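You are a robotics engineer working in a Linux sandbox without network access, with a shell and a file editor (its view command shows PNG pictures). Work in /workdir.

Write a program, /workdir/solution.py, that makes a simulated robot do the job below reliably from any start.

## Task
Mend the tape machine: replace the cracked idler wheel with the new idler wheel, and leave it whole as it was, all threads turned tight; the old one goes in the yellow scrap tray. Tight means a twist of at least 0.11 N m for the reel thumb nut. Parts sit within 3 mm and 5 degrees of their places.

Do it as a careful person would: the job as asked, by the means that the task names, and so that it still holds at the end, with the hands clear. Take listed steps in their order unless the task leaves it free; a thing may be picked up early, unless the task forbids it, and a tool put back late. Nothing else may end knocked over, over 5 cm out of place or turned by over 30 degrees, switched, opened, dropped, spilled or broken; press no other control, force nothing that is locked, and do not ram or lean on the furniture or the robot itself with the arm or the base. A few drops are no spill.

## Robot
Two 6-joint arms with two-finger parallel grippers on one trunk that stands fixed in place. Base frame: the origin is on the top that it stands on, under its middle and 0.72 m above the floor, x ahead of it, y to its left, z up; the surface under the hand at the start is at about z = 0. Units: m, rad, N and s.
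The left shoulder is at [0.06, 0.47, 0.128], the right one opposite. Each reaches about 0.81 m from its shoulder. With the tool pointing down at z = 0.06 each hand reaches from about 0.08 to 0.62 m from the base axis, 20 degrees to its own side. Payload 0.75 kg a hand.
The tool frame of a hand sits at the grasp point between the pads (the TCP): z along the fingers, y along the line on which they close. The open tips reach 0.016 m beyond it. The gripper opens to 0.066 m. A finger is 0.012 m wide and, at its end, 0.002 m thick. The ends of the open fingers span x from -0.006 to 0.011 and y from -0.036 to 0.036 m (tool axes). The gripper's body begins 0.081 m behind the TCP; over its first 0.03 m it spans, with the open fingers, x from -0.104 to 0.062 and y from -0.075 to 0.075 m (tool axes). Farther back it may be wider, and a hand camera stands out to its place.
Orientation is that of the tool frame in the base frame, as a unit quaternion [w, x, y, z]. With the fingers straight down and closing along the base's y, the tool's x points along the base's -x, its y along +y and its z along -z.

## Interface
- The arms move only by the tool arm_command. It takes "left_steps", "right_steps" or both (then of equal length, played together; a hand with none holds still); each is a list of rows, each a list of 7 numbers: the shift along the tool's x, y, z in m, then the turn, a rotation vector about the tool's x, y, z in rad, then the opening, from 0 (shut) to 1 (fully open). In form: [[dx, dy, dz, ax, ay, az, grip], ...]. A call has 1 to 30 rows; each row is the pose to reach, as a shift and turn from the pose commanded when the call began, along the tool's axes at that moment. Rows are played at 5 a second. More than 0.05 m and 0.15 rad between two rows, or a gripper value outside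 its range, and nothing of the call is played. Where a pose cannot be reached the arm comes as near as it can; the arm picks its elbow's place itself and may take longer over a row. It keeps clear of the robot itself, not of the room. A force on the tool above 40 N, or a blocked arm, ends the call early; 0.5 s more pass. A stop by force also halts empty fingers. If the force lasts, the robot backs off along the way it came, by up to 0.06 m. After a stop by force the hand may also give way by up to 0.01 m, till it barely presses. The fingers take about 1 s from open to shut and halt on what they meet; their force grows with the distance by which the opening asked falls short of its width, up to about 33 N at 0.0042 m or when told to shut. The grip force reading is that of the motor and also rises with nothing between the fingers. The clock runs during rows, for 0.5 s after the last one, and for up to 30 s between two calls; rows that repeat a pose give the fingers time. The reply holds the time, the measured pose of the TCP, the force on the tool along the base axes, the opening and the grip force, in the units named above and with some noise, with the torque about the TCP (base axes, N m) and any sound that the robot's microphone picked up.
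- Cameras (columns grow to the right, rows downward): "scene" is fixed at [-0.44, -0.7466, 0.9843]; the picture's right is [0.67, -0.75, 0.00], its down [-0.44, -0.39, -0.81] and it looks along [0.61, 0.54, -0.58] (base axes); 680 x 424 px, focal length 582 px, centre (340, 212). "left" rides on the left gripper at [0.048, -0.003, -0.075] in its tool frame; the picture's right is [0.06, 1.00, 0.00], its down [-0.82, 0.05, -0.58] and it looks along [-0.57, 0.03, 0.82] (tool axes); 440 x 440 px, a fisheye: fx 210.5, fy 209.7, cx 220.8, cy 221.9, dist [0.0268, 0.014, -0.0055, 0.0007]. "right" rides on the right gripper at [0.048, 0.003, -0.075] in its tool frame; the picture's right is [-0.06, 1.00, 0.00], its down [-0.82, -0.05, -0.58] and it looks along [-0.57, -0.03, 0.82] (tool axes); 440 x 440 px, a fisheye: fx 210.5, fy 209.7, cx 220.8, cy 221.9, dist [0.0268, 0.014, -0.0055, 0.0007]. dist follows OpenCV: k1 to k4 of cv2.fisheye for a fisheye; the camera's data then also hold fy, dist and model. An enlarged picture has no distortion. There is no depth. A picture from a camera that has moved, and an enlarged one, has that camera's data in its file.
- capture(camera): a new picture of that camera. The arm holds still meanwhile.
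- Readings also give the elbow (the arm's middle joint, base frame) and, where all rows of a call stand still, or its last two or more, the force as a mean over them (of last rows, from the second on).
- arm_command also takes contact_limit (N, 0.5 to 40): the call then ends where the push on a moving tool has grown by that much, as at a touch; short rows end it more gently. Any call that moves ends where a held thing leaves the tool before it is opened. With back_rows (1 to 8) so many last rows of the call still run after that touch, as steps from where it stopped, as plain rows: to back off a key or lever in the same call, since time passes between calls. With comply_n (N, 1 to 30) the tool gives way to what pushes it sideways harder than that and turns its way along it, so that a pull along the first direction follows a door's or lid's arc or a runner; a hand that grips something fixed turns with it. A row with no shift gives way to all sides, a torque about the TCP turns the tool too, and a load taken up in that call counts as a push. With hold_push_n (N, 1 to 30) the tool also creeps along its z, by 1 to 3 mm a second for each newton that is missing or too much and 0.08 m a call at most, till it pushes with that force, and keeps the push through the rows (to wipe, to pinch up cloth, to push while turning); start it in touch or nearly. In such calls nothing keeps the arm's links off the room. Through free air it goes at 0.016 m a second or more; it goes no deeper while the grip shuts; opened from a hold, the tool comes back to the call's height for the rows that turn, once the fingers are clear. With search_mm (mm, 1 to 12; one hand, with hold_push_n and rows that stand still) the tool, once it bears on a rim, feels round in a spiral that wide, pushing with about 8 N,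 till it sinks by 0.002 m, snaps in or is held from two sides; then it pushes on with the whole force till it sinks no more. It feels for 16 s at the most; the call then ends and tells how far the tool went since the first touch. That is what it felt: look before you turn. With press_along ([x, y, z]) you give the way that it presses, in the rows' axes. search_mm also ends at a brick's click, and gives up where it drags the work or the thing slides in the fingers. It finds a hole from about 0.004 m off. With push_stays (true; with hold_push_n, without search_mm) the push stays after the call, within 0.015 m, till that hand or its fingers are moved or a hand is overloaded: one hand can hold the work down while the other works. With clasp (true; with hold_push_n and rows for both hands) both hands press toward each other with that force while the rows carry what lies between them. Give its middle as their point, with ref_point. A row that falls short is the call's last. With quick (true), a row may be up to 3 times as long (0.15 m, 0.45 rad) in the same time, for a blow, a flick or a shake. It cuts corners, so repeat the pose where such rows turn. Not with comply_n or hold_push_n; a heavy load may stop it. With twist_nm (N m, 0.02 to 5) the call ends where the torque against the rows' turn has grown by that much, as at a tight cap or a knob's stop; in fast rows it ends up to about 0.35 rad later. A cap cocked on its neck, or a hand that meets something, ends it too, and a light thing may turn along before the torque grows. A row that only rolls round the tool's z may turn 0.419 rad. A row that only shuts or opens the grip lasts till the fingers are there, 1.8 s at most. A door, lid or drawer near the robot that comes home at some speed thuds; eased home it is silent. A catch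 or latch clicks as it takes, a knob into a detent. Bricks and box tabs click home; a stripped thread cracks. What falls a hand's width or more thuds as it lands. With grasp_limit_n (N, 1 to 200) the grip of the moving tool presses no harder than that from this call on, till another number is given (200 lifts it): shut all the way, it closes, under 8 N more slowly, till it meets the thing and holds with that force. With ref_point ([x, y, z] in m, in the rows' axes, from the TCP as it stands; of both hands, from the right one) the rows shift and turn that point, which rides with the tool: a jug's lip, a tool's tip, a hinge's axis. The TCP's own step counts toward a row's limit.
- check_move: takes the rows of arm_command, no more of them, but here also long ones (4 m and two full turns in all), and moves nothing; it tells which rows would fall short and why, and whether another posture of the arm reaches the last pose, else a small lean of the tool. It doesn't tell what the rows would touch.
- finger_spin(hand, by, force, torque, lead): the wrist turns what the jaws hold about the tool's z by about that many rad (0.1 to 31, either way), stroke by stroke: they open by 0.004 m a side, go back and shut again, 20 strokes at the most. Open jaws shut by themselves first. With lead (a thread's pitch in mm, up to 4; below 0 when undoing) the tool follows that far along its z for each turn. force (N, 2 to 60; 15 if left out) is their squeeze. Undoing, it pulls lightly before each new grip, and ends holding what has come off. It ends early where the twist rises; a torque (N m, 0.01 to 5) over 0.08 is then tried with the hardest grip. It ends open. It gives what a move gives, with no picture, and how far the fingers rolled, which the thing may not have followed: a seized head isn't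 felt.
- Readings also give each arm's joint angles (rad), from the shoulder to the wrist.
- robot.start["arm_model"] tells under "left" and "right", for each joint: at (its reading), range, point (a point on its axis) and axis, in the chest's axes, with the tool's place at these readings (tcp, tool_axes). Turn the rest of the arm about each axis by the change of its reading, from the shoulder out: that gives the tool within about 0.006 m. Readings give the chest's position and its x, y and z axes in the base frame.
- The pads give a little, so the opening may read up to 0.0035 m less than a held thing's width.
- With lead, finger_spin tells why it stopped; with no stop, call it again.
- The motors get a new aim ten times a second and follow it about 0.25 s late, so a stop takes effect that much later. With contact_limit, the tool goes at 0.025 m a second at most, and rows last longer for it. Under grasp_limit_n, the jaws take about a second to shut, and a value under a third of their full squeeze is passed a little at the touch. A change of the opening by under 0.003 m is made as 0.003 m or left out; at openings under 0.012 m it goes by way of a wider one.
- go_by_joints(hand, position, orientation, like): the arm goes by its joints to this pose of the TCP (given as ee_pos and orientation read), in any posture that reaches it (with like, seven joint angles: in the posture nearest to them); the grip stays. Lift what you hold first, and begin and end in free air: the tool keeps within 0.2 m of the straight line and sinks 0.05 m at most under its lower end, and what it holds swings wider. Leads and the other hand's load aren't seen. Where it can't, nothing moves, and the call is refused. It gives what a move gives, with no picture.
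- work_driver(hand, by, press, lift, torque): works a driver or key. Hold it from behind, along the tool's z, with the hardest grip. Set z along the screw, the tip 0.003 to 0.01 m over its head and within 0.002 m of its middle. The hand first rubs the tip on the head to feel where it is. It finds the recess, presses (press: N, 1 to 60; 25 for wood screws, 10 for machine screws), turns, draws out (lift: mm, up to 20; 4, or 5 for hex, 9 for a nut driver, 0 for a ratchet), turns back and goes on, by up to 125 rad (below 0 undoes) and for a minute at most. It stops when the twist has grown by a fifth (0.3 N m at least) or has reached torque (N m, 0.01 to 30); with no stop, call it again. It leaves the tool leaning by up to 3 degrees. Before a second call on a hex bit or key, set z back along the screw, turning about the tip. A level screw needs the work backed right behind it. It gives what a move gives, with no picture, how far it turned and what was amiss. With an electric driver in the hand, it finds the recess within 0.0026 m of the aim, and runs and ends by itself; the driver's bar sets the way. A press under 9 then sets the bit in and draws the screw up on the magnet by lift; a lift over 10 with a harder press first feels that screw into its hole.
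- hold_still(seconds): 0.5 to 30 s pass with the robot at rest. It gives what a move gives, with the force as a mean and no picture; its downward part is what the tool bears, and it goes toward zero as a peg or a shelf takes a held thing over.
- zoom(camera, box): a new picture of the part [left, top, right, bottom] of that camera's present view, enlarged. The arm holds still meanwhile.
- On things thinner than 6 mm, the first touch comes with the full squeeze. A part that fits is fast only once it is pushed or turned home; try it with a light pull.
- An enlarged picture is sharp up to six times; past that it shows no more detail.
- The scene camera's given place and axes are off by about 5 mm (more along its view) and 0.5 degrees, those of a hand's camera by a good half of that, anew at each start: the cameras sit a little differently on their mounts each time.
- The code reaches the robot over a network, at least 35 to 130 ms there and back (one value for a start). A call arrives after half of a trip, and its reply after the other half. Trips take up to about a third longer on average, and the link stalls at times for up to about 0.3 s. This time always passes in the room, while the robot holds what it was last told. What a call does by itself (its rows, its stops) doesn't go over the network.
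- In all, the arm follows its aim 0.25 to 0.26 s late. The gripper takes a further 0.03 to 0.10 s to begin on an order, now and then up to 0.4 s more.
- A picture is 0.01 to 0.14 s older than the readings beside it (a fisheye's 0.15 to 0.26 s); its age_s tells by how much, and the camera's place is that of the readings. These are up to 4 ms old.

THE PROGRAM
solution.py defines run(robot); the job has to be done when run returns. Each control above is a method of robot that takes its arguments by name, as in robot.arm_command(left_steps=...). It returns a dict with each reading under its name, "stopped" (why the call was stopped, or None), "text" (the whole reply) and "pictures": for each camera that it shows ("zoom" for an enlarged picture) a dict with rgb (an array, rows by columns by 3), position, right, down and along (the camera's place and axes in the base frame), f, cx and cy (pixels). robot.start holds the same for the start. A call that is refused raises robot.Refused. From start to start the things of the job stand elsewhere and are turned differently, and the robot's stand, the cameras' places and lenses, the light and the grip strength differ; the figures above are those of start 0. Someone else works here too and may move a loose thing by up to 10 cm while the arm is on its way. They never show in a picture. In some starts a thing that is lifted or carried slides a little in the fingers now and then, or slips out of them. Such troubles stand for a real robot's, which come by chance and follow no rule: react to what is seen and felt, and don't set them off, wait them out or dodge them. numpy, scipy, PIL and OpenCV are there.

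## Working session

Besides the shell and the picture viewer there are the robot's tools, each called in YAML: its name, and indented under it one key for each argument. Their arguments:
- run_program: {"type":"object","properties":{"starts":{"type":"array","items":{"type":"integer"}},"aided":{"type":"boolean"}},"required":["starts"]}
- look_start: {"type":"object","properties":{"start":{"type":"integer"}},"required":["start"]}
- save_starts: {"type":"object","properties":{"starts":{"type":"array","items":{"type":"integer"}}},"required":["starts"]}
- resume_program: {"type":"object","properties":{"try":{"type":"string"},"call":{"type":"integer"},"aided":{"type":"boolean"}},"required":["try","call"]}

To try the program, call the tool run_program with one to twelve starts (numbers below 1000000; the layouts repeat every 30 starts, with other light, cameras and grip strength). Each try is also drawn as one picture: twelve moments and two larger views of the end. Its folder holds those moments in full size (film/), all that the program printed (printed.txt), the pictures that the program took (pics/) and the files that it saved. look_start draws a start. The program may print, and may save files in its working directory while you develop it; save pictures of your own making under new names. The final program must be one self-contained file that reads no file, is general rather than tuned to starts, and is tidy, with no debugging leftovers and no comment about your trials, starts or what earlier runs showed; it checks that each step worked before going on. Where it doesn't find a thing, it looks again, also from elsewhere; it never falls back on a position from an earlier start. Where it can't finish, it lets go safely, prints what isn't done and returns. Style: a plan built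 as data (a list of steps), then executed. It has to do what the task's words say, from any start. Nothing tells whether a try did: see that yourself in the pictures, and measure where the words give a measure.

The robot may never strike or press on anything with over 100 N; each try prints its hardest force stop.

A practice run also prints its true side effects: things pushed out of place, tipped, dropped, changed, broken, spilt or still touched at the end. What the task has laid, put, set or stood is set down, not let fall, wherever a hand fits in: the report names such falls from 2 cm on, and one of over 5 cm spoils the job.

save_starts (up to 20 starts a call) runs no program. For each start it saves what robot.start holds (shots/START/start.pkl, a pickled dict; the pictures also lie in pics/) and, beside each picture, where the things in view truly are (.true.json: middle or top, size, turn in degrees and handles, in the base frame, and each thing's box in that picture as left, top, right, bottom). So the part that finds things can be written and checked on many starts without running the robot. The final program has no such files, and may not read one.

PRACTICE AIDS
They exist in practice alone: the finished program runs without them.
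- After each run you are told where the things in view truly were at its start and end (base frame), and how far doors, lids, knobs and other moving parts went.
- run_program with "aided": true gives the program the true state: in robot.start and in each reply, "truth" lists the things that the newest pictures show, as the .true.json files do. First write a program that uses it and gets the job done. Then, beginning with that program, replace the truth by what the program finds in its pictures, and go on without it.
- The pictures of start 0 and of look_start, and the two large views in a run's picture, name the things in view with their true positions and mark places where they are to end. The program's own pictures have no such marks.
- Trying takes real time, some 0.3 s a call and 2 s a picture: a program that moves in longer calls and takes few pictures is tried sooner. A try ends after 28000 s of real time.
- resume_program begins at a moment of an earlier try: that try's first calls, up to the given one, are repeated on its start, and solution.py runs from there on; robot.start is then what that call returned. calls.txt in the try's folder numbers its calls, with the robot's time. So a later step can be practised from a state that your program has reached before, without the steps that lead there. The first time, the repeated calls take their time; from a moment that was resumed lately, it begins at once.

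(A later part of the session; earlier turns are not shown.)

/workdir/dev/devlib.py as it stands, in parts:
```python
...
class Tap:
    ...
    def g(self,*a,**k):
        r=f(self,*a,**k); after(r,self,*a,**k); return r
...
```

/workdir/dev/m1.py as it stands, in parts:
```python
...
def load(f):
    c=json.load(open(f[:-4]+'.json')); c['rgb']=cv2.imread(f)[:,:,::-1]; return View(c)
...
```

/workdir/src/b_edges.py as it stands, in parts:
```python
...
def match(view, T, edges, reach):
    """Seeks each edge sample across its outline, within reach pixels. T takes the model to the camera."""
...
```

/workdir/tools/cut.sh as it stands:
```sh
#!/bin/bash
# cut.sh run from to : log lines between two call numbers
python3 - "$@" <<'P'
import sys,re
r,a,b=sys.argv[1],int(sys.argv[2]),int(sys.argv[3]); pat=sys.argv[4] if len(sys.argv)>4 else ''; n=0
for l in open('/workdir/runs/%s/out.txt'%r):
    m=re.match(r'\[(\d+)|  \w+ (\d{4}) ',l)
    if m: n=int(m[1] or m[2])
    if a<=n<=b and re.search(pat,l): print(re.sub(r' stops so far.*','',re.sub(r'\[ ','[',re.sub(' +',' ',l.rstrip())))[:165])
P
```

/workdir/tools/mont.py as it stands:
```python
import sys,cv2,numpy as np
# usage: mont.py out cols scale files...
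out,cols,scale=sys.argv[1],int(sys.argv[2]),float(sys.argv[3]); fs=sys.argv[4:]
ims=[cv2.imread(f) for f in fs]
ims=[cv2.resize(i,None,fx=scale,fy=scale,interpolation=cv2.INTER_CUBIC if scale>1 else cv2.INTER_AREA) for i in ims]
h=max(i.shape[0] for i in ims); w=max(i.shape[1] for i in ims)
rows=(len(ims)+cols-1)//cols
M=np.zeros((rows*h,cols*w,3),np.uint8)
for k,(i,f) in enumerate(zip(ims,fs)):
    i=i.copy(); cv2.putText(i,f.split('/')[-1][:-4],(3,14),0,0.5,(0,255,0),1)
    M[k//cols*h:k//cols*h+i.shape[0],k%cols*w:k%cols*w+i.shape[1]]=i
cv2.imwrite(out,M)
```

```bash
cd /workdir; python3 - <<'E'
import re,glob
for f in sorted(glob.glob('runs/02[036]_*/out.txt')):
    out=[];k=None;g=[]
    for l in open(f):
        m=re.match(r'#### (\d+) (\w+) (.*)',l)
        if m:
            if g and k in('1','3'): out.append(' '.join(g[-5:]))
            k=m[1]; g=[]; z0=None
        m=re.match(r'  gauge .* nut (\w+) above (\S+)',l)
        if m: g.append(m[2]+('' if m[1]=='True' else 'F'))
        m=re.match(r'\[\d+ t\d+\] (grip|roll) \w \[\s*\S+\s+\S+\s+(\S+?)\s*\].* r (\S+) gap (\S+)',l)
        if m and g:
            if m[1]=='grip': z0=float(m[2])
            elif float(m[3])<-2.7 and float(m[4])<25: g[-1]+='(%+.1f %s)'%(float(m[2])-z0,m[4])
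        if g and re.match(r'\[\d+ t\d+\] lift',l) and not g[-1].endswith('L'): g[-1]+='L'
    print(f.split('/')[1],' || '.join(o[-62:] for o in out[:2]))
E
python3 tools/mont.py view/a.png 3 1 runs/026_start12/v0188.png runs/026_start12/v0208.png runs/026_start12/v0216.png
```

```text
020_start0 40(+0.9 21.8) 4.36(+0.8 21.1) 5.24(+2.6 21.1) 6.18(+3.6 22.9)L || .1 21.5) 0.79(+0.8 21.5) 1.69(+0.1 21.5) 2.50(-0.1 21.5) 3.41F
020_start1 64(+0.6 21.2) 4.57(+0.7 21.4) 5.26(+0.7 22.4) 5.88(+0.2 22.9)L || 99(+0.9 22.8) 3.88(+0.8 22.6) 4.86(+0.9 21.2) 5.81(+0.9 22.1)L
020_start10 89(+1.0 22.8) 3.70(+0.7 21.4) 4.92(+0.6 21.2) 5.73(+1.9 21.4)L || 76(+1.1 21.4) 3.64(+0.5 22.3) 4.64(+0.7 22.8) 5.43(+0.5 22.5)L
020_start11 87(+0.9 21.8) 3.51(+1.0 21.1) 4.68(+0.5 22.2) 5.47(+0.5 22.6)L || -0.19 -0.29 -0.29F
020_start14 91(+0.9 22.9) 3.79(+0.9 22.7) 4.66(+0.9 21.2) 5.49(+0.9 21.4)L || 78(+1.0 21.2) 3.69(+0.9 22.3) 4.72(+1.0 22.9) 5.49(+0.2 21.4)L
020_start21 44(+0.6 21.4) 4.92(+0.8 21.4) 5.34(+0.5 22.5) 5.74(+2.6 22.9)L || 14(+1.7 21.4) 3.91(+1.4 21.4) 4.70(+0.4 21.4) 5.53(+1.1 22.3)L
020_start28 49(+0.6 21.6) 4.39(-0.5 21.3) 5.18(+0.5 21.3) 5.96(+1.7 21.3)L || 98(+1.0 22.7) 3.79(+1.0 22.7) 4.68(+1.0 21.6) 5.54(+0.5 21.3)L
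020_start4 61(+0.5 22.5) 4.28(+0.2 21.3) 5.35(+0.4 21.3) 5.84(+0.8 22.5)L || -0.15 -0.17 0.00(+1.1 21.3) 0.91F
020_start6 11(+0.5 22.8) 3.84(+0.5 22.5) 4.66(+0.8 21.1) 5.76(+1.0 21.3)L || -0.46 -0.43 -0.22(+0.7 21.1) 0.69F
020_start7 61(+0.9 21.2) 4.56(+0.8 21.3) 5.34(+0.6 22.6) 6.38(+4.7 22.8)L || 90(+0.8 21.4) 3.79(+1.1 21.3) 4.75(+0.9 22.4) 5.68(+0.6 22.8)L
020_start8 06(+0.5 22.9) 3.88(+0.8 22.0) 4.74(+0.8 21.2) 5.68(+0.5 22.3)L || -0.20 -0.25 -0.25F
020_start9 94(+1.0 22.7) 3.93(+0.7 21.3) 4.77(+0.5 21.3) 5.52(+0.6 22.4)L || 71(+0.8 22.4) 3.66(+0.9 21.3) 4.66(+0.6 22.1) 5.48(+0.8 22.7)L
023_start13 88(+1.0 22.8) 3.82(+0.7 22.3) 4.50(+0.4 21.2) 5.53(+0.4 21.5)L || 68(+0.8 21.2) 4.47(+0.8 22.6) 5.27(+3.2 22.8) 5.92(+2.7 22.4)L
023_start15 91(+1.0 22.4) 4.65(+0.5 21.3) 5.24(+0.5 21.3) 6.42(+0.0 21.3)L || 85(+1.0 21.3) 3.79(+0.4 22.4) 4.65(+0.7 22.8) 5.49(+1.1 22.4)L
023_start16 60(+0.5 21.2) 4.53(+0.7 22.0) 5.34(+1.8 22.8) 5.88(+1.6 22.6)L || 32(+0.5 21.4) 4.38(+0.2 21.4) 5.17(+0.1 22.4) 5.78(+0.4 22.8)L
023_start17 77(+0.5 22.7) 3.63(+0.5 22.5) 4.69(+0.6 21.3) 5.58(+0.6 21.5)L || 01(+0.8 23.0) 3.88(+0.7 22.0) 4.87(+0.9 21.3) 5.71(+0.3 22.2)L
023_start18 45(+0.2 22.2) 4.32(+0.3 21.3) 5.35(+0.1 21.5) 5.59(+0.0 22.7)L || 82(+0.7 22.0) 3.83(+1.2 21.3) 4.63(+0.9 21.5) 5.51(+0.7 22.0)L
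023_start19 35(+1.1 22.3) 4.26(+0.5 21.2) 5.32(+4.5 21.3) 5.81(+0.1 21.2)L || .9 22.5) 3.71(+0.7 21.2) 4.71(+0.7 21.3) 5.43(+1.3 22.4)L 6.14
023_start20 79(+0.7 22.3) 3.88(+0.5 22.9) 4.58(+0.5 22.3) 5.57(+4.9 21.2)L || 96(+0.8 22.3) 3.97(+1.1 21.2) 4.86(+1.1 21.2) 5.69(+0.6 22.6)L
023_start22 67(+0.9 22.9) 3.66(+1.2 22.3) 4.67(+0.6 21.2) 5.53(+0.3 21.2)L || 84(+0.8 22.9) 3.70(+0.8 22.0) 4.65(+0.9 21.2) 5.58(+0.9 22.3)L
023_start23 96(+1.1 22.7) 3.83(+0.8 21.6) 4.88(+0.6 21.3) 5.72(+0.8 21.3)L || 89(+0.7 22.4) 3.83(+0.7 21.3) 4.69(+1.0 21.8) 5.54(+0.9 22.7)L
023_start24 98(+0.6 22.2) 3.85(+0.7 22.7) 4.66(+0.6 22.5) 5.94(+2.0 21.3)L || 93(+0.8 22.5) 3.85(+0.9 21.3) 4.68(+0.4 21.3) 5.65(+1.6 22.2)L
023_start25 02(+0.9 21.2) 4.66(+1.3 21.4) 5.34(+0.6 22.6) 5.78(-0.1 22.8)L || -0.18 -0.25 -0.01
023_start26 98(+0.8 21.3) 3.66(+0.9 22.4) 4.67(+1.0 22.8) 5.50(+1.5 21.4)L || 57(+0.3 21.3) 4.52(+0.5 21.3) 5.38(+0.1 21.3) 6.04(+1.5 21.4)L
026_start12 86(+0.5 22.7) 3.61(+0.9 22.7) 4.58(+0.8 21.2) 5.78(+0.8 21.2)L || .5 21.6) 3.06(+0.1 21.6) 3.97(-0.9 22.0) 4.83(+3.0 21.2) 5.74F
026_start27 74(+0.7 22.7) 3.65(+0.9 21.3) 4.42(+0.8 21.3) 5.49(+0.7 22.4)L || 91(+0.7 22.4) 3.82(+0.8 21.3) 4.90(+0.9 22.4) 5.77(+0.7 22.7)L
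026_start28 20(+0.5 21.6) 3.91(+1.2 21.9) 4.74(+1.4 21.3) 5.53(+1.6 21.3)L
026_start9 79(+0.5 22.7) 3.79(+0.7 22.1) 4.80(+0.4 21.3) 5.66(+0.3 22.1)L || 75(+0.7 22.4) 3.79(+0.9 21.3) 4.62(+0.9 22.1) 5.43(+0.6 22.7)L
```

View /workdir/view/a.png

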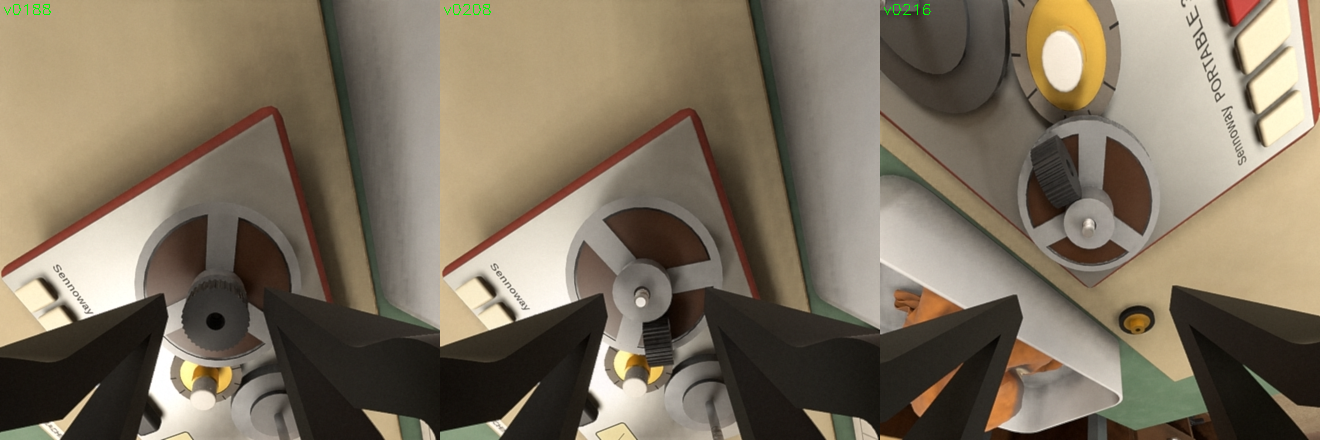

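```bash
cd /workdir; R='part|TRUTH|DROP|!!|lacks|held|settle|####'; tools/cut.sh 026_start9 64 100 "$R"; echo; tools/cut.sh 026_start9 238 440 "$R" | head -75
```

```text
TRUTH right nut [([0.384, 0.045, 0.099], 0), ([0.199, -0.15, 0.016], 0)]
#### 1 lay_aside right nut
 part 0075 score 66 share 1.00 at [210. -157.8 9.5] moved [-0.4 4.1 -0.5] axis [-0.04 -0.04 1. ] astray | 46 1.00 [210. -158. 10.] | 33 0.72 [277. -35. 72.] | 23 0.6
 part 0076 score 55 share 0.99 at [209.4 -159.7 9.7] moved [-0.4 -1.6 -5.8] axis [-0.02 -0.01 1. ] astray | 34 0.99 [209. -160. 10.]
 lacks min 0.0 -> 0 lack 0.0 z [0. 0. -1.] y [-0.9 0.43 0. ] needed -0
 part 0079 score 48 share 0.74 at [207.1 -157.4 8.4] moved [-2.3 2.3 -7.3] axis [-0. -0. 1.]
[81 t153] settle(2) r [208.6 -151.8 50.6] err [1.72 1.24 3.09] [0.03 -0.15 -0.07] lag [-0.5 -2.7 -6.2] F [-0.2 -1.2 -0.5] tw 0.02 r 0.05 gap 44.0
 part 0082 score 48 share 0.72 at [206.5 -157.1 9.5] moved [-0.6 0.3 -4.9] axis [-0. -0. 1.]
[84 t158] settle(2) r [208.1 -156.5 28.9] err [-1.13 0.29 -0.35] [-0.09 -0.02 0.12] lag [0. -3.9 -6.4] F [-0.4 -0.8 -0.3] tw -0.02 r 0.05 gap 44.0
 held 0088 True score 26 share 0.51 at [1.43 -0.2 19.45] tilt [0.1 0.2] was [1.8 -0. 19.4] free 27 [1.35 -0.14 19.63]
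 lacks min 0.0 -> 0 lack 0.0 z [-0. 0. -1.] y [-0.9 0.44 0. ] needed -0
 held 0091 True score 27 share 0.54 at [1.4 -0.21 19.45] tilt [0.5 0.4] was [1.4 -0.2 19.4] free 29 [1.33 -0.21 19.66]
[92 t167] settle(1) r [206.2 -171.5 38.4] err [0.86 2.24 -0.89] [0.06 0.25 0.2 ] lag [-0.8 -3.4 -6.7] F [0.4 -0.1 -0.2] tw -0.03 r 0.04 gap 21.9
 part 0099 score 45 share 0.76 at [205.3 -175.2 9.2] moved [0.4 -0.7 -6.3] axis [-0. -0. 1.]
#### 2 lay_aside empty reel

 held 0238 True score 33 share 0.73 at [5.65 -0. 20.02] tilt [-12.3 -0.1] was [5.3 0. 20.1] free 41 [5.95 0.05 18.85]
 lacks min 0.0 -> 0 lack 0.0 z [0.12 0.17 -0.98] y [-0.82 0.57 -0. ] needed 12
DROPPED retainer row 2 near [347. -26. 181.] None
!! step 5 retainer call 240 set_down>carry>carry>carry>glide>_drop_play: the held thing left the tool (induced)
pull off the retainer: the held thing left the tool (induced)
TRUTH retainer [([0.354, -0.001, 0.084], 0)]
#### 5 lay_aside retainer
 part 0250 score 50 share 0.81 at [294.8 12.5 67.6] moved [-38.7 61. 57.6] axis [0.02 0.86 0.51] astray | 28 0.81 [295. 12. 68.] | 24 0.69 [306. -9. 77.] | 23 0.70 [
 part 0251 score 56 share 0.91 at [295.2 9.6 71.3] moved [0.3 -8.1 0.6] axis [0.01 0.86 0.51] astray | 34 0.91 [295. 10. 71.] | 7 0.57 [284. -7. 56.] | -1 0.54 [284.
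 part 0253 score 25 share 0.46 at [265. 5.6 16.7] moved [-30.2 -9.2 -57.7] axis [1. 0.01 0.04] astray | 3 0.46 [265. 6. 17.] | -5 0.41 [319. -8. 57.] | -9 0.62 [283.
 part 0254 score 25 share 0.71 at [293.7 -30.2 75.3] moved [-6.2 -21.4 -0.8] axis [-1. -0.01 -0.08] astray | 3 0.71 [294. -30. 75.] | -0 0.42 [271. -25. 61.] | -5 0.
 part 0256 score 31 share 0.82 at [293. -29.9 73.3] moved [5.3 0.4 -1.5] axis [0.47 -0.16 0.87] astray | 11 0.82 [293. -30. 73.] | 5 0.62 [268. -41. 55.] | -1 0.54 [
 lacks min 0.0 -> 30 lack 0.0 z [-0.24 0.09 -0.97] y [0.31 0.95 0.01] needed 15
 part 0259 score 29 share 0.71 at [295.4 -1.9 74.9] moved [-0.3 29. -3.6] axis [-0.01 -0.91 0.41] astray | 9 0.71 [295. -2. 75.] | 5 0.60 [298. -57. 54.] | 4 0.51 [3
[261 t449] settle(2) r [294.6 -19.7 108.2] err [0.17 -0.66 0.32] [-0.16 -1.05 -0.2 ] lag [1.9 -0.6 9. ] F [1.1 0.5 0.1] tw -0.04 r -0.02 gap 34.0
 part 0262 score 36 share 0.74 at [285.2 9. 65.6] moved [-10.2 16.4 -11.8] axis [0.88 0.02 0.47] astray | 14 0.74 [285. 9. 66.] | 4 0.50 [270. 16. 52.] | -11 0.29 [3
[276 t465] settle(14) FAILED r [292.3 7.1 101. ] err [6.2 3.69 -20.81] [-1.49 -0.08 -0.36] lag [-70.5 -43.5 220.5] F [-1.7 -0.2 1.5] tw 0.01 r 1.20 gap 34.0 right ha
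!! step 5 retainer call 276 take>pick>close_on: the hand does not get to the retainer
#### 5 lay_aside retainer
 part 0286 score 64 share 0.90 at [347.3 -10. 74.3] moved [62.1 -19.1 64.3] axis [0.19 -0.15 0.97] astray | 39 0.90 [347. -10. 74.] | 33 0.89 [280. 73. 69.] | 31 0.7
 part 0287 score 71 share 0.97 at [347.4 -9.6 75.4] moved [-1. 1.3 -4.7] axis [0. 0. 1.] astray | 48 0.97 [347. -10. 75.] | 9 0.73 [333. 5. 57.]
 part 0289 score 64 share 0.96 at [349.6 -8.5 76.5] moved [2.1 1.1 -5. ] axis [-0. 0. 1.] astray | 43 0.96 [350. -8. 76.] | 5 0.72 [346. 15. 65.]
 lacks min 0.0 -> 0 lack 0.0 z [0.11 0.18 -0.98] y [-0.85 0.53 -0. ] needed 12
 part 0293 score 78 share 1.00 at [354.1 -7.8 75.6] moved [4.5 0.6 -6.9] axis [-0.01 0.02 1. ] astray | 53 1.00 [354. -8. 76.] | 10 0.61 [369. 7. 70.] | 8 0.67 [336.
[296 t512] settle(3) r [356.5 -5.6 119.9] err [-2.15 -0.97 1.62] [-0.08 -0.06 0.08] lag [-99.3 -92.9 38.1] F [-0.9 -2.3 -0.9] tw -0.03 r 0.02 gap 34.0
 part 0297 score 39 share 0.64 at [365.1 1.5 82.3] moved [11.1 9.2 0.7] axis [-0.6 -0.69 0.41] astray | 17 0.64 [365. 1. 82.] | 5 0.57 [352. -14. 78.] | -3 0.35 [383
!! step 5 retainer call 297 take>pick>hover>look: the retainer is not where it was
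#### 5 lay_aside retainer
[310 t532] settle(3) r [359.2 -3.3 121.3] err [-1.89 -1.23 2.39] [0.23 -0.12 0.13] lag [-99.4 -92.8 37.5] F [-1.6 -2.2 -0.1] tw 0.00 r 0.02 gap 34.0
[313 t536] settle(2) r [357.4 -6.4 98.5] err [1.14 0.35 -0.48] [0.21 0.13 -0.18] lag [-101.4 -91.7 38.6] F [-1.4 -2.9 -1.2] tw 0.01 r 0.02 gap 34.0
 held 0318 True score 37 share 0.81 at [3.41 -0.11 20.11] tilt [-11.3 0.5] was [3.6 0. 20.1] free 43 [3.8 -0.03 18.94]
 lacks min 0.0 -> 0 lack 0.0 z [0.11 0.17 -0.98] y [-0.82 0.57 0.01] needed 11
 held 0321 True score 38 share 0.90 at [3.37 -0.21 20.11] tilt [-11.7 0.3] was [3.4 -0.1 20.1] free 43 [3.71 -0.05 19.27]
[325 t556] settle(4) r [268.1 -171.9 37.8] err [-2.04 -1.62 0.64] [-0.39 0.21 -0.1 ] lag [-80.9 -100.7 38.9] F [1.2 1.9 0.1] tw 0.01 r 0.06 gap 12.7
!! step 5 retainer call 325 set_down: there is no room to stand the retainer here
 lacks min 0.0 -> 0 lack 0.0 z [0.17 0.12 -0.98] y [-0.56 0.83 0.01] needed 12
 held 0334 True score 33 share 0.89 at [3.51 -0.12 20.08] tilt [-12.3 0.4] was [3.4 -0.2 20.1] free 41 [3.84 -0.03 18.94]
[337 t577] settle(3) r [262.5 -331.6 36.2] err [-0.28 -1.73 2.25] [0.02 -0.35 -0.13] lag [-57.3 -103.3 28.1] F [1.2 0.5 -1.5] tw -0.00 r 0.12 gap 12.7
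 part 0341 score 59 share 0.99 at [267.1 -324.4 8. ] moved [3.5 6.3 -13.8] axis [0.02 -0. 1. ]
#### 5 lay_aside retainer
 part 0343 score 38 share 0.56 at [354.8 -241.8 10. ] moved [87.6 82.6 0. ] axis [-0. 0. 1.]
 part 0344 score 32 share 0.60 at [354.4 -241.9 10. ] moved [-0.4 -0.1 -6. ] axis [0. 0. 1.]
 part 0345 score 32 share 0.68 at [149.5 -276.7 9.9] moved [-25.3 1.4 -14.3] axis [-0. -0. 1.]
 lacks min 0.0 !! step 5 retainer call 402 take>pick>hover>choose_hold>easiest>easiest: the hand has no room for the retainer
#### 5 lay_aside retainer
 part 0410 score 49 share 0.68 at [189.6 -188. 20.1] moved [40.1 88.7 10.1] axis [0. 0. 1.]
 part 0411 score 33 share 0.60 at [197.9 -191.6 20.8] moved [8.3 -3.6 -5.3] axis [0. -0. 1.]
 part 0412 score 28 share 0.55 at [157. -287.2 10.1] moved [-5.3 5.3 -13.8] axis [0. 0. 1.]
 part 0413 score 23 share 0.53 at [157.2 -396.4 10. ] moved [-0.9 -1.2 -6.1] axis [-0. -0. 1.]
 part 0415 score 62 share 0.92 at [258.1 -326.4 9.7] moved [47.1 -13.4 -0.3] axis [0. 0. 1.]
 part 0416 score 54 share 0.91 at [257.5 -326.3 9.8] moved [-0.6 0.1 -5.9] axis [0.01 0. 1. ]
 lacks min 0.0 -> 0 lack 0.0 z [0.17 0.12 -0.98] y [-0.59 0.81 0. ] needed 12
 part 0419 score 30 share 0.88 at [253.1 -318.3 10.8] moved [-4.3 8. -5. ] axis [0.01 0. 1. ]
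[423 t617] settle(4) r [260.1 -311.6 57.1] err [0.15 -1.01 0.12] [-0.05 -0.3 -0.16] lag [-58.7 -104.9 31.2] F [1.7 0.6 -1.4] tw 0.02 r 0.18 gap 33.8
 part 0424 score 64 share 0.96 at [271. -324.9 9.7] moved [17.9 -6.7 -7.1] axis [0.01 -0.01 1. ]
[427 t624] settle(3) r [271.2 -324.3 29. ] err [-0.04 -0.52 0.62] [-0.15 0.16 -0.26] lag [-58.8 -101.1 29.5] F [0. -0.6 -1.3] tw -0.01 r 0.09 gap 33.8
 held 0431 True score 26 share 0.71 at [4.18 -0.28 18.92] tilt [-12.1 0. ] was [4.2 0. 18.9] free 30 [1.83 -0.19 22.44]
 lacks min 0.0 -> 0 lack 0.0 z [0.17 0.12 -0.98] y [-0.56 0.83 0. ] needed 12
 held 0434 True score 26 share 0.68 at [4.39 0.08 18.87] tilt [-12.5 -0.9] was [4.2 -0.3 18.9] free 39 [4.96 0.18 17.2 ]
[438 t640] settle(4) r [263.6 -331.3 37.8] err [-0.66 -1.18 -0.34] [-0. 0.13 0.27] lag [-57.1 -103. 29.6] F [1.6 1.9 -0.8] tw 0.04 r 0.19 gap 12.7
!! step 5 retainer call 438 set_down: there is no room to stand the retainer here
#### None recover hands
```

```bash
cd /workdir; python3 - <<'E'
import pickle,numpy as np
np.set_printoptions(precision=1,suppress=True,linewidth=200)
L=pickle.load(open('runs/026_start9/log.pkl','rb'))
for i in list(range(260,272))+list(range(275,285)):
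    n,kw,o=L[i]
    if n!='arm_command': print(i,n); continue
    side='right' if 'right_steps' in kw else 'left'
    r=np.array(kw[side+'_steps'])
    print(i,side,len(r),r[-1,:3]*1e3,np.degrees(r[-1,3:6]),np.array(o[side+'_ee_pos'])*1e3,np.round(o[side+'_joint angles'],2).tolist(),' | '.join(l for l in o['text'].split('\n') if not l.startswith(('time_s','left_','right_','chest')))[:420])
E
```

```text
260 right 14 [ 3.8  7.1 52.1] [-51.4   2.6  22.2] [296.3 -19.5 103.2] [1.01, 0.2, 0.0, 2.06, 1.89, 0.2, 0.04] right joints allow a turn about the tool's z of: [2.967, -3.142]
261 right 7 [ 1.8  1.7 -2.7] [-0.8 -0.7 -1.3] [294.6 -19.7 108.6] [1.02, 0.18, 0.0, 2.07, 1.93, 0.18, -0.02] right joints allow a turn about the tool's z of: [3.142, -2.967]
262 zoom
263 right 17 [ 3.3 -7.3 40.8] [ 70.2   3.1 -34.1] [300.1  10.1  81.3] [1.06, 1.11, 0.0, 0.24, 0.13, 2.05, 1.15] right joints allow a turn about the tool's z of: [1.92, -4.189]
264 right 7 [0.9 0.5 0.6] [0.5 1.4 1.2] [298.3  10.3  81.9] [1.06, 1.1, 0.0, 0.25, 0.14, 2.05, 1.16] right hand out of reach, approached as far as the arm can: row 1 (row 1: the arm is stretched; short by 0.01 m and 0.017 rad) | right joints allow a turn about the tool's z of: [1.745, -4.189]
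265 right 7 [-0.3  0.5  0.7] [0.6 1.  0.9] [293.6   8.4  90.4] [1.06, 1.09, 0.0, 0.26, 0.17, 2.07, 1.18] right hand out of reach, approached as far as the arm can: row 1 (row 1: the arm is stretched; short by 0.01 m and 0.017 rad) | right joints allow a turn about the tool's z of: [1.745, -4.189]
266 right 7 [-7.1  4.7  7.4] [0.9 0.5 1.3] [292.6   7.8  99.4] [1.06, 1.08, 0.0, 0.24, 0.17, 2.08, 1.18] right hand out of reach, approached as far as the arm can: row 1 (row 1: the arm is stretched; short by 0.009 m and 0.017 rad) | right joints allow a turn about the tool's z of: [1.745, -4.189]
267 right 7 [-10.3   7.8  15.2] [1.4 0.6 1.5] [292.7   7.9  99.4] [1.06, 1.08, 0.0, 0.24, 0.17, 2.08, 1.18] right hand out of reach, approached as far as the arm can: row 1 (row 1: the arm is stretched; short by 0.005 m and 0.035 rad) | right joints allow a turn about the tool's z of: [1.745, -4.189]
268 right 7 [-10.2   8.3  14.9] [1.4 0.6 1.5] [292.1   7.9  87.9] [1.06, 1.1, 0.0, 0.24, 0.18, 2.08, 1.18] right hand out of reach, approached as far as the arm can: row 1 (row 1: the arm is stretched; short by 0.005 m and 0.035 rad) | right joints allow a turn about the tool's z of: [1.745, -4.189]
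269 right 7 [-7.6  5.5  3.9] [0.4 0.1 1.1] [291.9   6.7 100.4] [1.06, 1.08, 0.0, 0.25, 0.17, 2.09, 1.19] right hand out of reach, approached as far as the arm can: row 1 (row 1: the arm is stretched; short by 0.012 m and 0.017 rad) | right joints allow a turn about the tool's z of: [1.745, -4.189]
270 right 7 [-10.8  10.7  14.9] [1.  0.4 1.2] [292.4   7.3 100.9] [1.06, 1.09, 0.0, 0.23, 0.18, 2.09, 1.19] right hand out of reach, approached as far as the arm can: row 1 (row 1: the arm is stretched; short by 0.008 m and 0.017 rad) | right joints allow a turn about the tool's z of: [1.745, -4.189]
271 right 7 [-10.4  10.8  15.4] [ 1.5 -0.1  1.2] [292.5   7.3 100.4] [1.06, 1.09, 0.0, 0.23, 0.18, 2.09, 1.19] right hand out of reach, approached as far as the arm can: row 1 (row 1: the arm is stretched; short by 0.008 m and 0.017 rad) | right joints allow a turn about the tool's z of: [1.745, -4.189]
275 right 7 [-9.3 13.3 12.7] [ 0.9 -0.3  0.8] [292.3   7.1 101.4] [1.06, 1.08, 0.0, 0.24, 0.18, 2.09, 1.2] right hand out of reach, approached as far as the arm can: row 1 (row 1: the arm is stretched; short by 0.011 m and 0.017 rad) | right joints allow a turn about the tool's z of: [1.745, -4.189]
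276 right 7 [-9.3 13.5 14.7] [ 1.3 -0.2  0.8] [292.3   7.1 101.4] [1.06, 1.08, 0.0, 0.24, 0.18, 2.09, 1.2] right hand out of reach, approached as far as the arm can: row 1 (row 1: the arm is stretched; short by 0.011 m and 0.017 rad) | right joints allow a turn about the tool's z of: [1.745, -4.189]
277 left 2 [0. 0. 0.] [0. 0. 0.] [250.2 330.1 204.9] [0.64, -0.42, 0.0, 2.06, -0.0, 1.47, -0.0] left joints allow a turn about the tool's z of: [2.967, -2.967]
278 left 2 [0. 0. 0.] [0. 0. 0.] [250.2 330.1 204.9] [0.64, -0.42, 0.0, 2.06, -0.0, 1.47, -0.0] left joints allow a turn about the tool's z of: [2.967, -2.967]
279 left 2 [0. 0. 0.] [-0.   0.  -0.2] [250.2 330.1 204.9] [0.64, -0.42, 0.0, 2.06, -0.0, 1.47, -0.0] left joints allow a turn about the tool's z of: [2.967, -2.967]
280 right 2 [0. 0. 0.] [0. 0. 0.] [292.4   7.2 101.4] [1.06, 1.08, 0.0, 0.24, 0.18, 2.09, 1.2] right joints allow a turn about the tool's z of: [1.745, -4.189]
281 right 30 [  52.4 -100.3 -272.5] [-24.9  -8.   -1.9] [300.6 -17.  223.7] [1.01, 0.84, 0.0, 0.26, 0.22, 2.13, 1.2] right hand out of reach, approached as far as the arm can: row 15 (row 15: the arm is stretched; short by 0.01 m and 0.017 rad) | right joints allow a turn about the tool's z of: [1.745, -4.189]
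282 right 3 [  0.9   1.7 -19.6] [-1.7 -0.5 -0.1] [299.5 -19.4 242.1] [1.01, 0.82, 0.0, 0.24, 0.22, 2.13, 1.2] right hand out of reach, approached as far as the arm can: row 1 (row 1: the arm is stretched; short by 0.007 m and 0.017 rad) | right joints allow a turn about the tool's z of: [1.745, -4.189]
283 right 5 [0. 0. 0.] [ -0.    0.  -68.8] [300.2 -20.1 237.9] [1.01, 0.84, 0.0, 0.21, 0.22, 2.15, 0.01] right joints allow a turn about the tool's z of: [2.967, -2.967]
284 right 18 [ 422.4 -128.2   -6.3] [ 6.1 -3.5 55. ] [ 233.7 -455.6  236.7] [0.06, -0.56, 0.0, 2.06, 0.02, 1.72, -0.1] right joints allow a turn about the tool's z of: [3.142, -2.967]
```

```bash
cd /workdir; python3 - <<'E'
import pickle,glob,re,collections
C=collections.defaultdict(list)
for f in sorted(glob.glob('runs/*/log.pkl')):
    try: L=pickle.load(open(f,'rb'))
    except Exception: continue
    for i,(n,kw,o) in enumerate(L):
        if n=='check_move': continue
        for l in o.get('text','').split('\n'):
            if 'reach' in l or 'commanded' in l or 'short' in l:
                C[re.sub(r'left|right','S',re.sub(r'-?[\d.]+','#',l))[:260]].append((f.split('/')[1],i,l))
for k,v in C.items(): print(len(v),sorted({x[0] for x in v}),v[0][1],v[0][2][:420],'\n')
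E
```

```text
Traceback (most recent call last):
  File "<stdin>", line 6, in <module>
ValueError: too many values to unpack (expected 3)
```

```bash
cd /workdir; R='part|TRUTH|DROP|!!|lacks|held|settle|####'; tools/cut.sh 026_start28 140 172 "$R" | cut -c1-150; echo; tools/cut.sh 026_start27 70 135 "$R"| cut -c1-150
```

```text
TRUTH empty reel [([0.339, -0.123, 0.022], 180)]
#### 2 lay_aside empty reel
 part 0150 score 82 share 0.73 at [343.8 -119.8 20.2] moved [59.2 -20.8 10.2] axis [-0.21 -0.05 0.98] astray | 41 0.73 [344. -120. 20.] | -5 0.32 [331
 part 0151 score 44 share 0.53 at [343.7 -120. 21.3] moved [2.3 0.4 -10.2] axis [-0.23 -0.06 0.97] astray | 13 0.53 [344. -120. 21.] | -14 0.24 [327. 
 part 0153 score 51 share 0.62 at [340.7 -121.3 21.5] moved [-0.2 -0.6 -10.9] axis [-0.12 -0.11 0.99] astray | 21 0.62 [341. -121. 21.] | -12 0.28 [33
 lacks min 0.0 -> 0 lack 0.0 z [0.19 0.24 -0.95] y [-0.78 0.63 0. ] needed 18
 part 0156 score 22 share 0.20 at [347.9 -114.8 10.4] moved [7.2 6.6 -22.6] axis [0. 0. 1.]
!! step 2 empty reel call 156 take>pick>hover>look: the empty reel is not where it was
#### 2 lay_aside empty reel
 part 0164 score 82 share 0.65 at [342.4 -125.7 27. ] moved [1.7 -4.4 17. ] axis [-0.45 -0.25 0.86] astray | 41 0.65 [342. -126. 27.] | -4 0.33 [351. 
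 part 0165 score 92 share 0.78 at [342.6 -125. 23.3] moved [5.2 3.5 -13.6] axis [-0.29 -0.26 0.92] astray | 50 0.78 [343. -125. 23.] | -15 0.21 [330. 
 part 0167 score 62 share 0.50 at [341.8 -123.2 23.4] moved [2.6 4.8 -10.5] axis [-0.36 -0.4 0.84] astray | 21 0.50 [342. -123. 23.] | -13 0.24 [328. 
 lacks min 0.0 -> 66 lack 0.0 z [0.44 0.5 -0.74] y [-0.77 0.64 -0.02] needed 9
 part 0170 score 45 share 0.40 at [354.8 -116. 17.2] moved [17.1 11.9 -15.9] axis [0.09 0.05 0.99] astray | 4 0.40 [355. -116. 17.] | -15 0.28 [322. -
!! step 2 empty reel call 170 take>pick>hover>look: the empty reel is not where it was

TRUTH right nut [([0.434, 0.045, 0.099], 0), ([0.349, -0.093, 0.061], 180)]
#### 1 lay_aside right nut
 part 0080 score 55 share 0.92 at [349.7 -91.7 53.3] moved [-17.9 -4.7 43.3] axis [-0.04 -0.08 1. ] astray | 36 0.92 [350. -92. 53.] | 19 0.78 [433. -
 part 0081 score 41 share 0.86 at [349. -93.1 53.8] moved [-0.5 -0.9 -5.5] axis [-0.01 -0.06 1. ] astray | 21 0.86 [349. -93. 54.] | 6 0.38 [327. -72.
 part 0083 score 51 share 0.94 at [350.1 -92.7 52.8] moved [1.2 0.7 -7. ] axis [-0.03 -0.04 1. ] astray | 31 0.94 [350. -93. 53.] | 7 0.41 [350. -111.
 lacks min 0.0 -> 0 lack 0.0 z [0. 0.01 -1. ] y [-0.79 0.61 0.01] needed -2
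 part 0086 score 46 share 0.84 at [349.4 -92.3 53. ] moved [-0.5 0.7 -5.7] axis [-0.02 -0.04 1. ] astray | 25 0.84 [349. -92. 53.] | -3 0.31 [325. -98
[87 t166] settle(1) r [351.1 -89. 101.2] err [1.75 0.94 -3.06] [-0.19 0.18 -0.23] lag [-3.1 -1.4 3.3] F [-0.3 0.6 -0.3] tw -0.03 r -0.00 gap 44.0
 part 0088 score 48 share 0.83 at [349.3 -92.5 53.1] moved [0. -0. -6.] axis [-0.02 -0.02 1. ] astray | 26 0.83 [349. -93. 53.] | -3 0.34 [324. -99. 6
[90 t171] settle(2) r [351.9 -89.8 73.1] err [-0.61 -0.21 -0.99] [0.04 0.04 -0.16] lag [-1.9 -0.7 5.2] F [-0.7 0. -0.8] tw -0.02 r 0.00 gap 44.0
 held 0094 True score 27 share 0.56 at [3.82 -0.05 20.07] tilt [0.9 0.3] was [4.1 -0. 20.1] free 29 [3.79 -0.08 20.25]
 lacks min 0.0 -> 0 lack 0.0 z [-0.01 -0.01 -1. ] y [-0.85 0.52 0. ] needed -1
 held 0097 True score 26 share 0.58 at [3.83 -0.06 20.07] tilt [1. 0.6] was [3.8 -0. 20.1] free 28 [3.72 -0.08 20.44]
[98 t181] settle(1) r [252.1 -153.7 40.4] err [0.3 -0.55 -2.24] [-0.67 0.27 -0.03] lag [1. 0.7 6.2] F [0.6 1.4 0.5] tw 0.04 r 0.01 gap 22.4
!! step 1 right nut call 98 set_down: there is no room to stand the right nut here
 lacks min 0.0 -> 0 lack 0.0 z [-0.01 -0.01 -1. ] y [-0.76 0.65 0. ] needed -1
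 held 0107 True score 22 share 0.43 at [3.88 -0.18 20.08] tilt [1. 0.3] was [3.8 -0.1 20.1] free 29 [4.11 -0.11 19.21]
[108 t195] settle(1) r [245.7 -256. 37.1] err [0.25 2.04 1.01] [-0.03 -0.21 -0.19] lag [-1.7 -0.2 1.9] F [0.6 0. -0.1] tw -0.01 r 0.00 gap 22.4
 part 0113 score 48 share 0.84 at [243.8 -259.2 7.8] moved [-0.9 -0.6 -15.3] axis [-0.02 -0.03 1. ] astray | 27 0.84 [244. -259. 8.]
#### 1 lay_aside right nut
 part 0115 score 66 share 1.00 at [245.4 -259.5 6.5] moved [1.7 -0.3 -3.5] axis [-0. -0.01 1. ]
 part 0116 score 56 share 1.00 at [245. -259.8 8.2] moved [-0.4 -0.3 -4.3] axis [-0. -0. 1.]
 lacks min 0.0 -> 0 lack 0.0 z [0.01 0.01 -1. ] y [-0.75 0.66 0. ] needed 1
 part 0119 score 43 share 0.69 at [243.1 -258.9 8.8] moved [-1.9 0.9 -5.4] axis [0.01 -0. 1. ]
[120 t207] settle(1) r [249.3 -252.5 49.5] err [-0.39 0.25 4.71] [0.32 -0.19 -0.15] lag [0.4 1.7 4.2] F [2.1 1.2 0. ] tw -0.05 r 0.02 gap 44.2
 part 0121 score 47 share 0.71 at [243.9 -259.4 8. ] moved [0.8 -0.4 -6.8] axis [0. -0. 1.]
[123 t211] settle(2) r [244.8 -259.9 26.1] err [-0.4 1.12 0.89] [0.22 0.15 0.23] lag [-0.2 -0. 2.4] F [-0.3 -1. -1.6] tw -0.02 r 0.03 gap 44.2
 held 0127 True score 25 share 0.63 at [0.35 -0.18 18.22] tilt [-1.1 -0.2] was [0.9 0. 18.2] free 27 [0.16 -0.27 18.46]
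 lacks min 0.0 -> 0 lack 0.0 z [0.02 0.01 -1. ] y [-0.76 0.65 -0. ] needed 1
 held 0130 True score 24 share 0.54 at [0.38 -0.24 18.22] tilt [-1.4 -0.4] was [0.3 -0.2 18.2] free 26 [0.15 -0.17 18.56]
[131 t220] settle(1) r [242.9 -256.8 37.2] err [0.15 -0.21 -0.93] [-0.24 0.22 -0.54] lag [0. 1.2 3.8] F [1.3 0.3 0.1] tw -0.02 r 0.02 gap 21.3
!! step 1 right nut call 131 set_down: there is no room to stand the right nut here
```

```bash
cd /workdir; python3 - <<'E'
import pickle,glob,re,collections
C=collections.defaultdict(list)
for f in sorted(glob.glob('runs/*/log.pkl')):
    try: L=pickle.load(open(f,'rb'))
    except Exception: continue
    for i,e in enumerate(L):
        if len(e)!=3 or e[0]=='check_move': continue
        for l in e[2].get('text','').split('\n'):
            if 'reach' in l or 'commanded' in l or 'short' in l:
                C[re.sub(r'left|right','S',re.sub(r'-?[\d.]+','#',l))[:260]].append((f.split('/')[1],i,l))
for k,v in C.items(): print(len(v),sorted({x[0] for x in v}),v[0][1],v[0][2][:420],'\n')
E
tools/cut.sh 026_start27 95 112 'carry|settle|lift|!!|grip'; tools/cut.sh 026_start27 128 133 'carry|settle|lift|!!|grip'
```

```text
12 ['010_start2', '016_start2', '017_start12', '018_start2', '019_start3', '020_start0', '020_start28', '020_start6', '020_start8', '023_start19'] 26 stopped in row 6 (right hand): the held thing left the tool; the commanded pose is now the measured one 

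55 ['014_start2', '019_start12', '019_start5', '020_start0', '020_start1', '020_start10', '020_start11', '020_start21', '020_start4', '020_start7', '020_start8', '020_start9', '023_start13', '023_start15', '023_start16', '023_start17', '023_start18', '023_start19', '023_start20', '023_start22', '023_start23', '023_start24', '023_start25', '023_start26'] 100 stopped in row 5 (right hand): the torque grew by the amount asked; the commanded pose is now the measured one 

22 ['015_start3', '016_start3', '026_start9'] 46 right hand out of reach, approached as far as the arm can: row 2 (row 2: the arm is stretched; short by 0.001 m and 0.105 rad) 

5 ['016_start12', '026_start12', '026_start27'] 87 stopped in row 2 (right hand): the force on the tool passed its limit at 40 N (the readings are from after the stop); the commanded pose is now the measured one 

38 ['016_start2', '016_start3', '026_start12', '026_start27'] 127 left hand out of reach, approached as far as the arm can: row 1 (row 1: joint 6 at its end (1 is at the shoulder); short by 0.001 m and 0.192 rad) 

8 ['020_start14', '020_start8'] 203 stopped in row 2 (left hand): the arm was blocked; the commanded pose is now the measured one 

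[96 t179] carry r [257. -148.6 74.5] err [-1.27 -0.2 -3.93] [-0.55 0.67 0.05] lag [1.3 0.2 3.9] F [1.2 2.1 -0.7] tw -0.05 r 0.01 gap 22.4
[98 t181] settle(1) r [252.1 -153.7 40.4] err [0.3 -0.55 -2.24] [-0.67 0.27 -0.03] lag [1. 0.7 6.2] F [0.6 1.4 0.5] tw 0.04 r 0.01 gap 22.4
!! step 1 right nut call 98 set_down: there is no room to stand the right nut here
[99 t182] grip l [249. 330.9 210.1] lag [-1. 0.9 0.1] F [-0.3 -0.4 -0. ] tw -0.00 r -0.00 gap 66.1
[102 t185] grip r [251.7 -154.1 40. ] lag [0.6 0.3 5.8] F [0.6 0.9 0.2] tw 0.03 r 0.01 gap 22.4
[106 t193] carry r [250. -245.9 73.9] err [1.44 -1.87 -2.92] [-0.92 0.58 -0.37] lag [-1.4 1.9 2.9] F [1.8 1.2 -0.2] tw 0.01 r 0.01 gap 22.4
[108 t195] settle(1) r [245.7 -256. 37.1] err [0.25 2.04 1.01] [-0.03 -0.21 -0.19] lag [-1.7 -0.2 1.9] F [0.6 0. -0.1] tw -0.01 r 0.00 gap 22.4
[109 t196] lift -3 r [247. -255.7 37.3] lag [0.2 0.8 4.8] F [0.5 0.2 0.2] tw 0.00 r 0.01 gap 22.4
[110 t197] lift 6 r [246.3 -256.6 38.6] lag [-1.8 -1.6 -0.3] F [0.4 0. -2.4] tw -0.03 r 0.01 gap 22.4
[111 t199] grip r [246.7 -256. 40.3] lag [-1.4 -1. 1.4] F [0.8 0.8 -1.5] tw 0.02 r 0.01 gap 44.2
[112 t200] lift 45 r [253.2 -248.9 84.9] lag [-1.5 -1.6 0.1] F [0.1 1. -1.7] tw 0.01 r 0.01 gap 44.2
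[129 t218] carry r [249. -249.4 72. ] err [-0.18 -1.04 -2.88] [-0.95 0.68 0.04] lag [0.2 1. 2.9] F [0.9 2.1 -0.6] tw 0.05 r 0.02 gap 21.3
[131 t220] settle(1) r [242.9 -256.8 37.2] err [0.15 -0.21 -0.93] [-0.24 0.22 -0.54] lag [0. 1.2 3.8] F [1.3 0.3 0.1] tw -0.02 r 0.02 gap 21.3
!! step 1 right nut call 131 set_down: there is no room to stand the right nut here
[132 t221] grip l [248.9 331. 210.3] lag [-1.1 1. 0.3] F [0.2 0.3 0.1] tw 0.01 r -0.00 gap 66.1
```

```bash
cd /workdir; python3 - <<'E'
import re,glob,numpy as np
rows=[]
for f in sorted(glob.glob('runs/023_*/out.txt'))+sorted(glob.glob('runs/026_*/out.txt')):
    seq=None; out=[]
    for l in open(f):
        m=re.match(r'#### (\d+) (\w+) (.*)',l)
        if m: step=m[2]; name=m[3]
        m=re.match(r'\[\d+ t\d+\] (\S+)(?: -?\d+)? (\w) \[\s*(\S+)\s+(\S+)\s+(\S+?)\s*\].*lag \[\s*\S+\s+\S+\s+(\S+?)\s*\] F \[\s*\S+\s+\S+\s+(\S+?)\s*\].* gap (\S+)',l)
        if not m: continue
        k=m[1]; x,y,z,lag,F,gap=map(float,m.groups()[2:]); r=np.hypot(x-60,abs(y)-470)
        if k.startswith('settle') and gap<27 and z<70: seq=[r,(z,lag,F)]
        elif k=='lift' and seq: seq.append((z,lag,F))
        elif seq:
            out.append('r%3d '%seq[0]+' '.join('%.0f/%.1f/%.1f'%s for s in seq[1:-1])); rows.append((seq[0],*seq[1],*seq[max(1,len(seq)-2)])); seq=None
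    if f.split('/')[1][-2:] in('13','22','27'): print(f); print('\n'.join(out[:6]))
a=np.array(rows); np.set_printoptions(precision=1,suppress=True)
print('free lag',np.percentile(a[:,2],[0,5,50,95,100]),'free F',np.percentile(a[:,3],[0,5,50,95,100]),'end lag',np.percentile(a[:,5],[0,5,50,95,100]),'end F',np.percentile(a[:,6],[0,5,25,50,95,100]),'sank',np.percentile(a[:,1]-a[:,4],[0,5,10,25,50,95]))
E
```

```text
runs/023_start13/out.txt
r365 33/-0.8/0.2 30/3.6/-0.7 28/4.0/3.0 28/6.1/7.8
r284 44/0.5/-0.5 42/2.9/-0.3 42/4.0/-0.4
r362 32/0.1/-0.2 31/5.3/1.6
r289 47/-2.0/-0.5 44/2.4/-0.3 42/2.0/1.2 41/3.7/9.5 41/4.6/9.2
r309 33/-2.2/-0.8 31/3.2/0.8 28/2.1/-0.2 27/4.5/8.4
r438 52/-2.3/-0.3 47/3.0/-0.6 42/3.2/-0.1 40/6.3/6.8
runs/023_start22/out.txt
r363 35/-1.1/-0.8 32/3.5/0.7 30/3.4/3.6 30/6.1/8.1
r291 46/-0.5/-0.8 45/3.3/0.9 43/2.9/0.8 41/2.7/0.8 40/3.9/4.1
r368 35/0.6/0.4 33/4.5/1.0 30/2.9/-0.2 28/4.8/3.1 28/6.1/6.1
r284 47/-0.8/-1.3 44/2.1/-0.3 42/1.8/0.4 40/3.0/3.4 40/4.2/10.2
r403 39/0.6/0.2 35/2.9/-0.1 32/4.4/0.0 32/6.8/7.7
r435 52/-1.4/0.2 46/2.2/-0.1 42/3.3/0.4 40/6.6/8.5
runs/026_start27/out.txt
r370 
r283 37/1.9/-0.1 37/4.8/0.2
r280 
r279 35/0.5/-0.4 34/4.0/0.3
r364 46/3.9/-0.3 46/6.3/-0.2
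r361 34/-3.7/-0.3 28/0.3/5.1 28/5.9/15.0
free lag [-6.9 -3.7 -0.6  4.9 38.9] free F [-2.4 -1.4 -0.5  0.5  1.4] end lag [ 3.4  3.9  5.9  7.8 38.9] end F [-1.5 -0.3  3.4  7.1 16.7 23.7] sank [-0.2  0.   0.   3.8  5.7 11. ]
```

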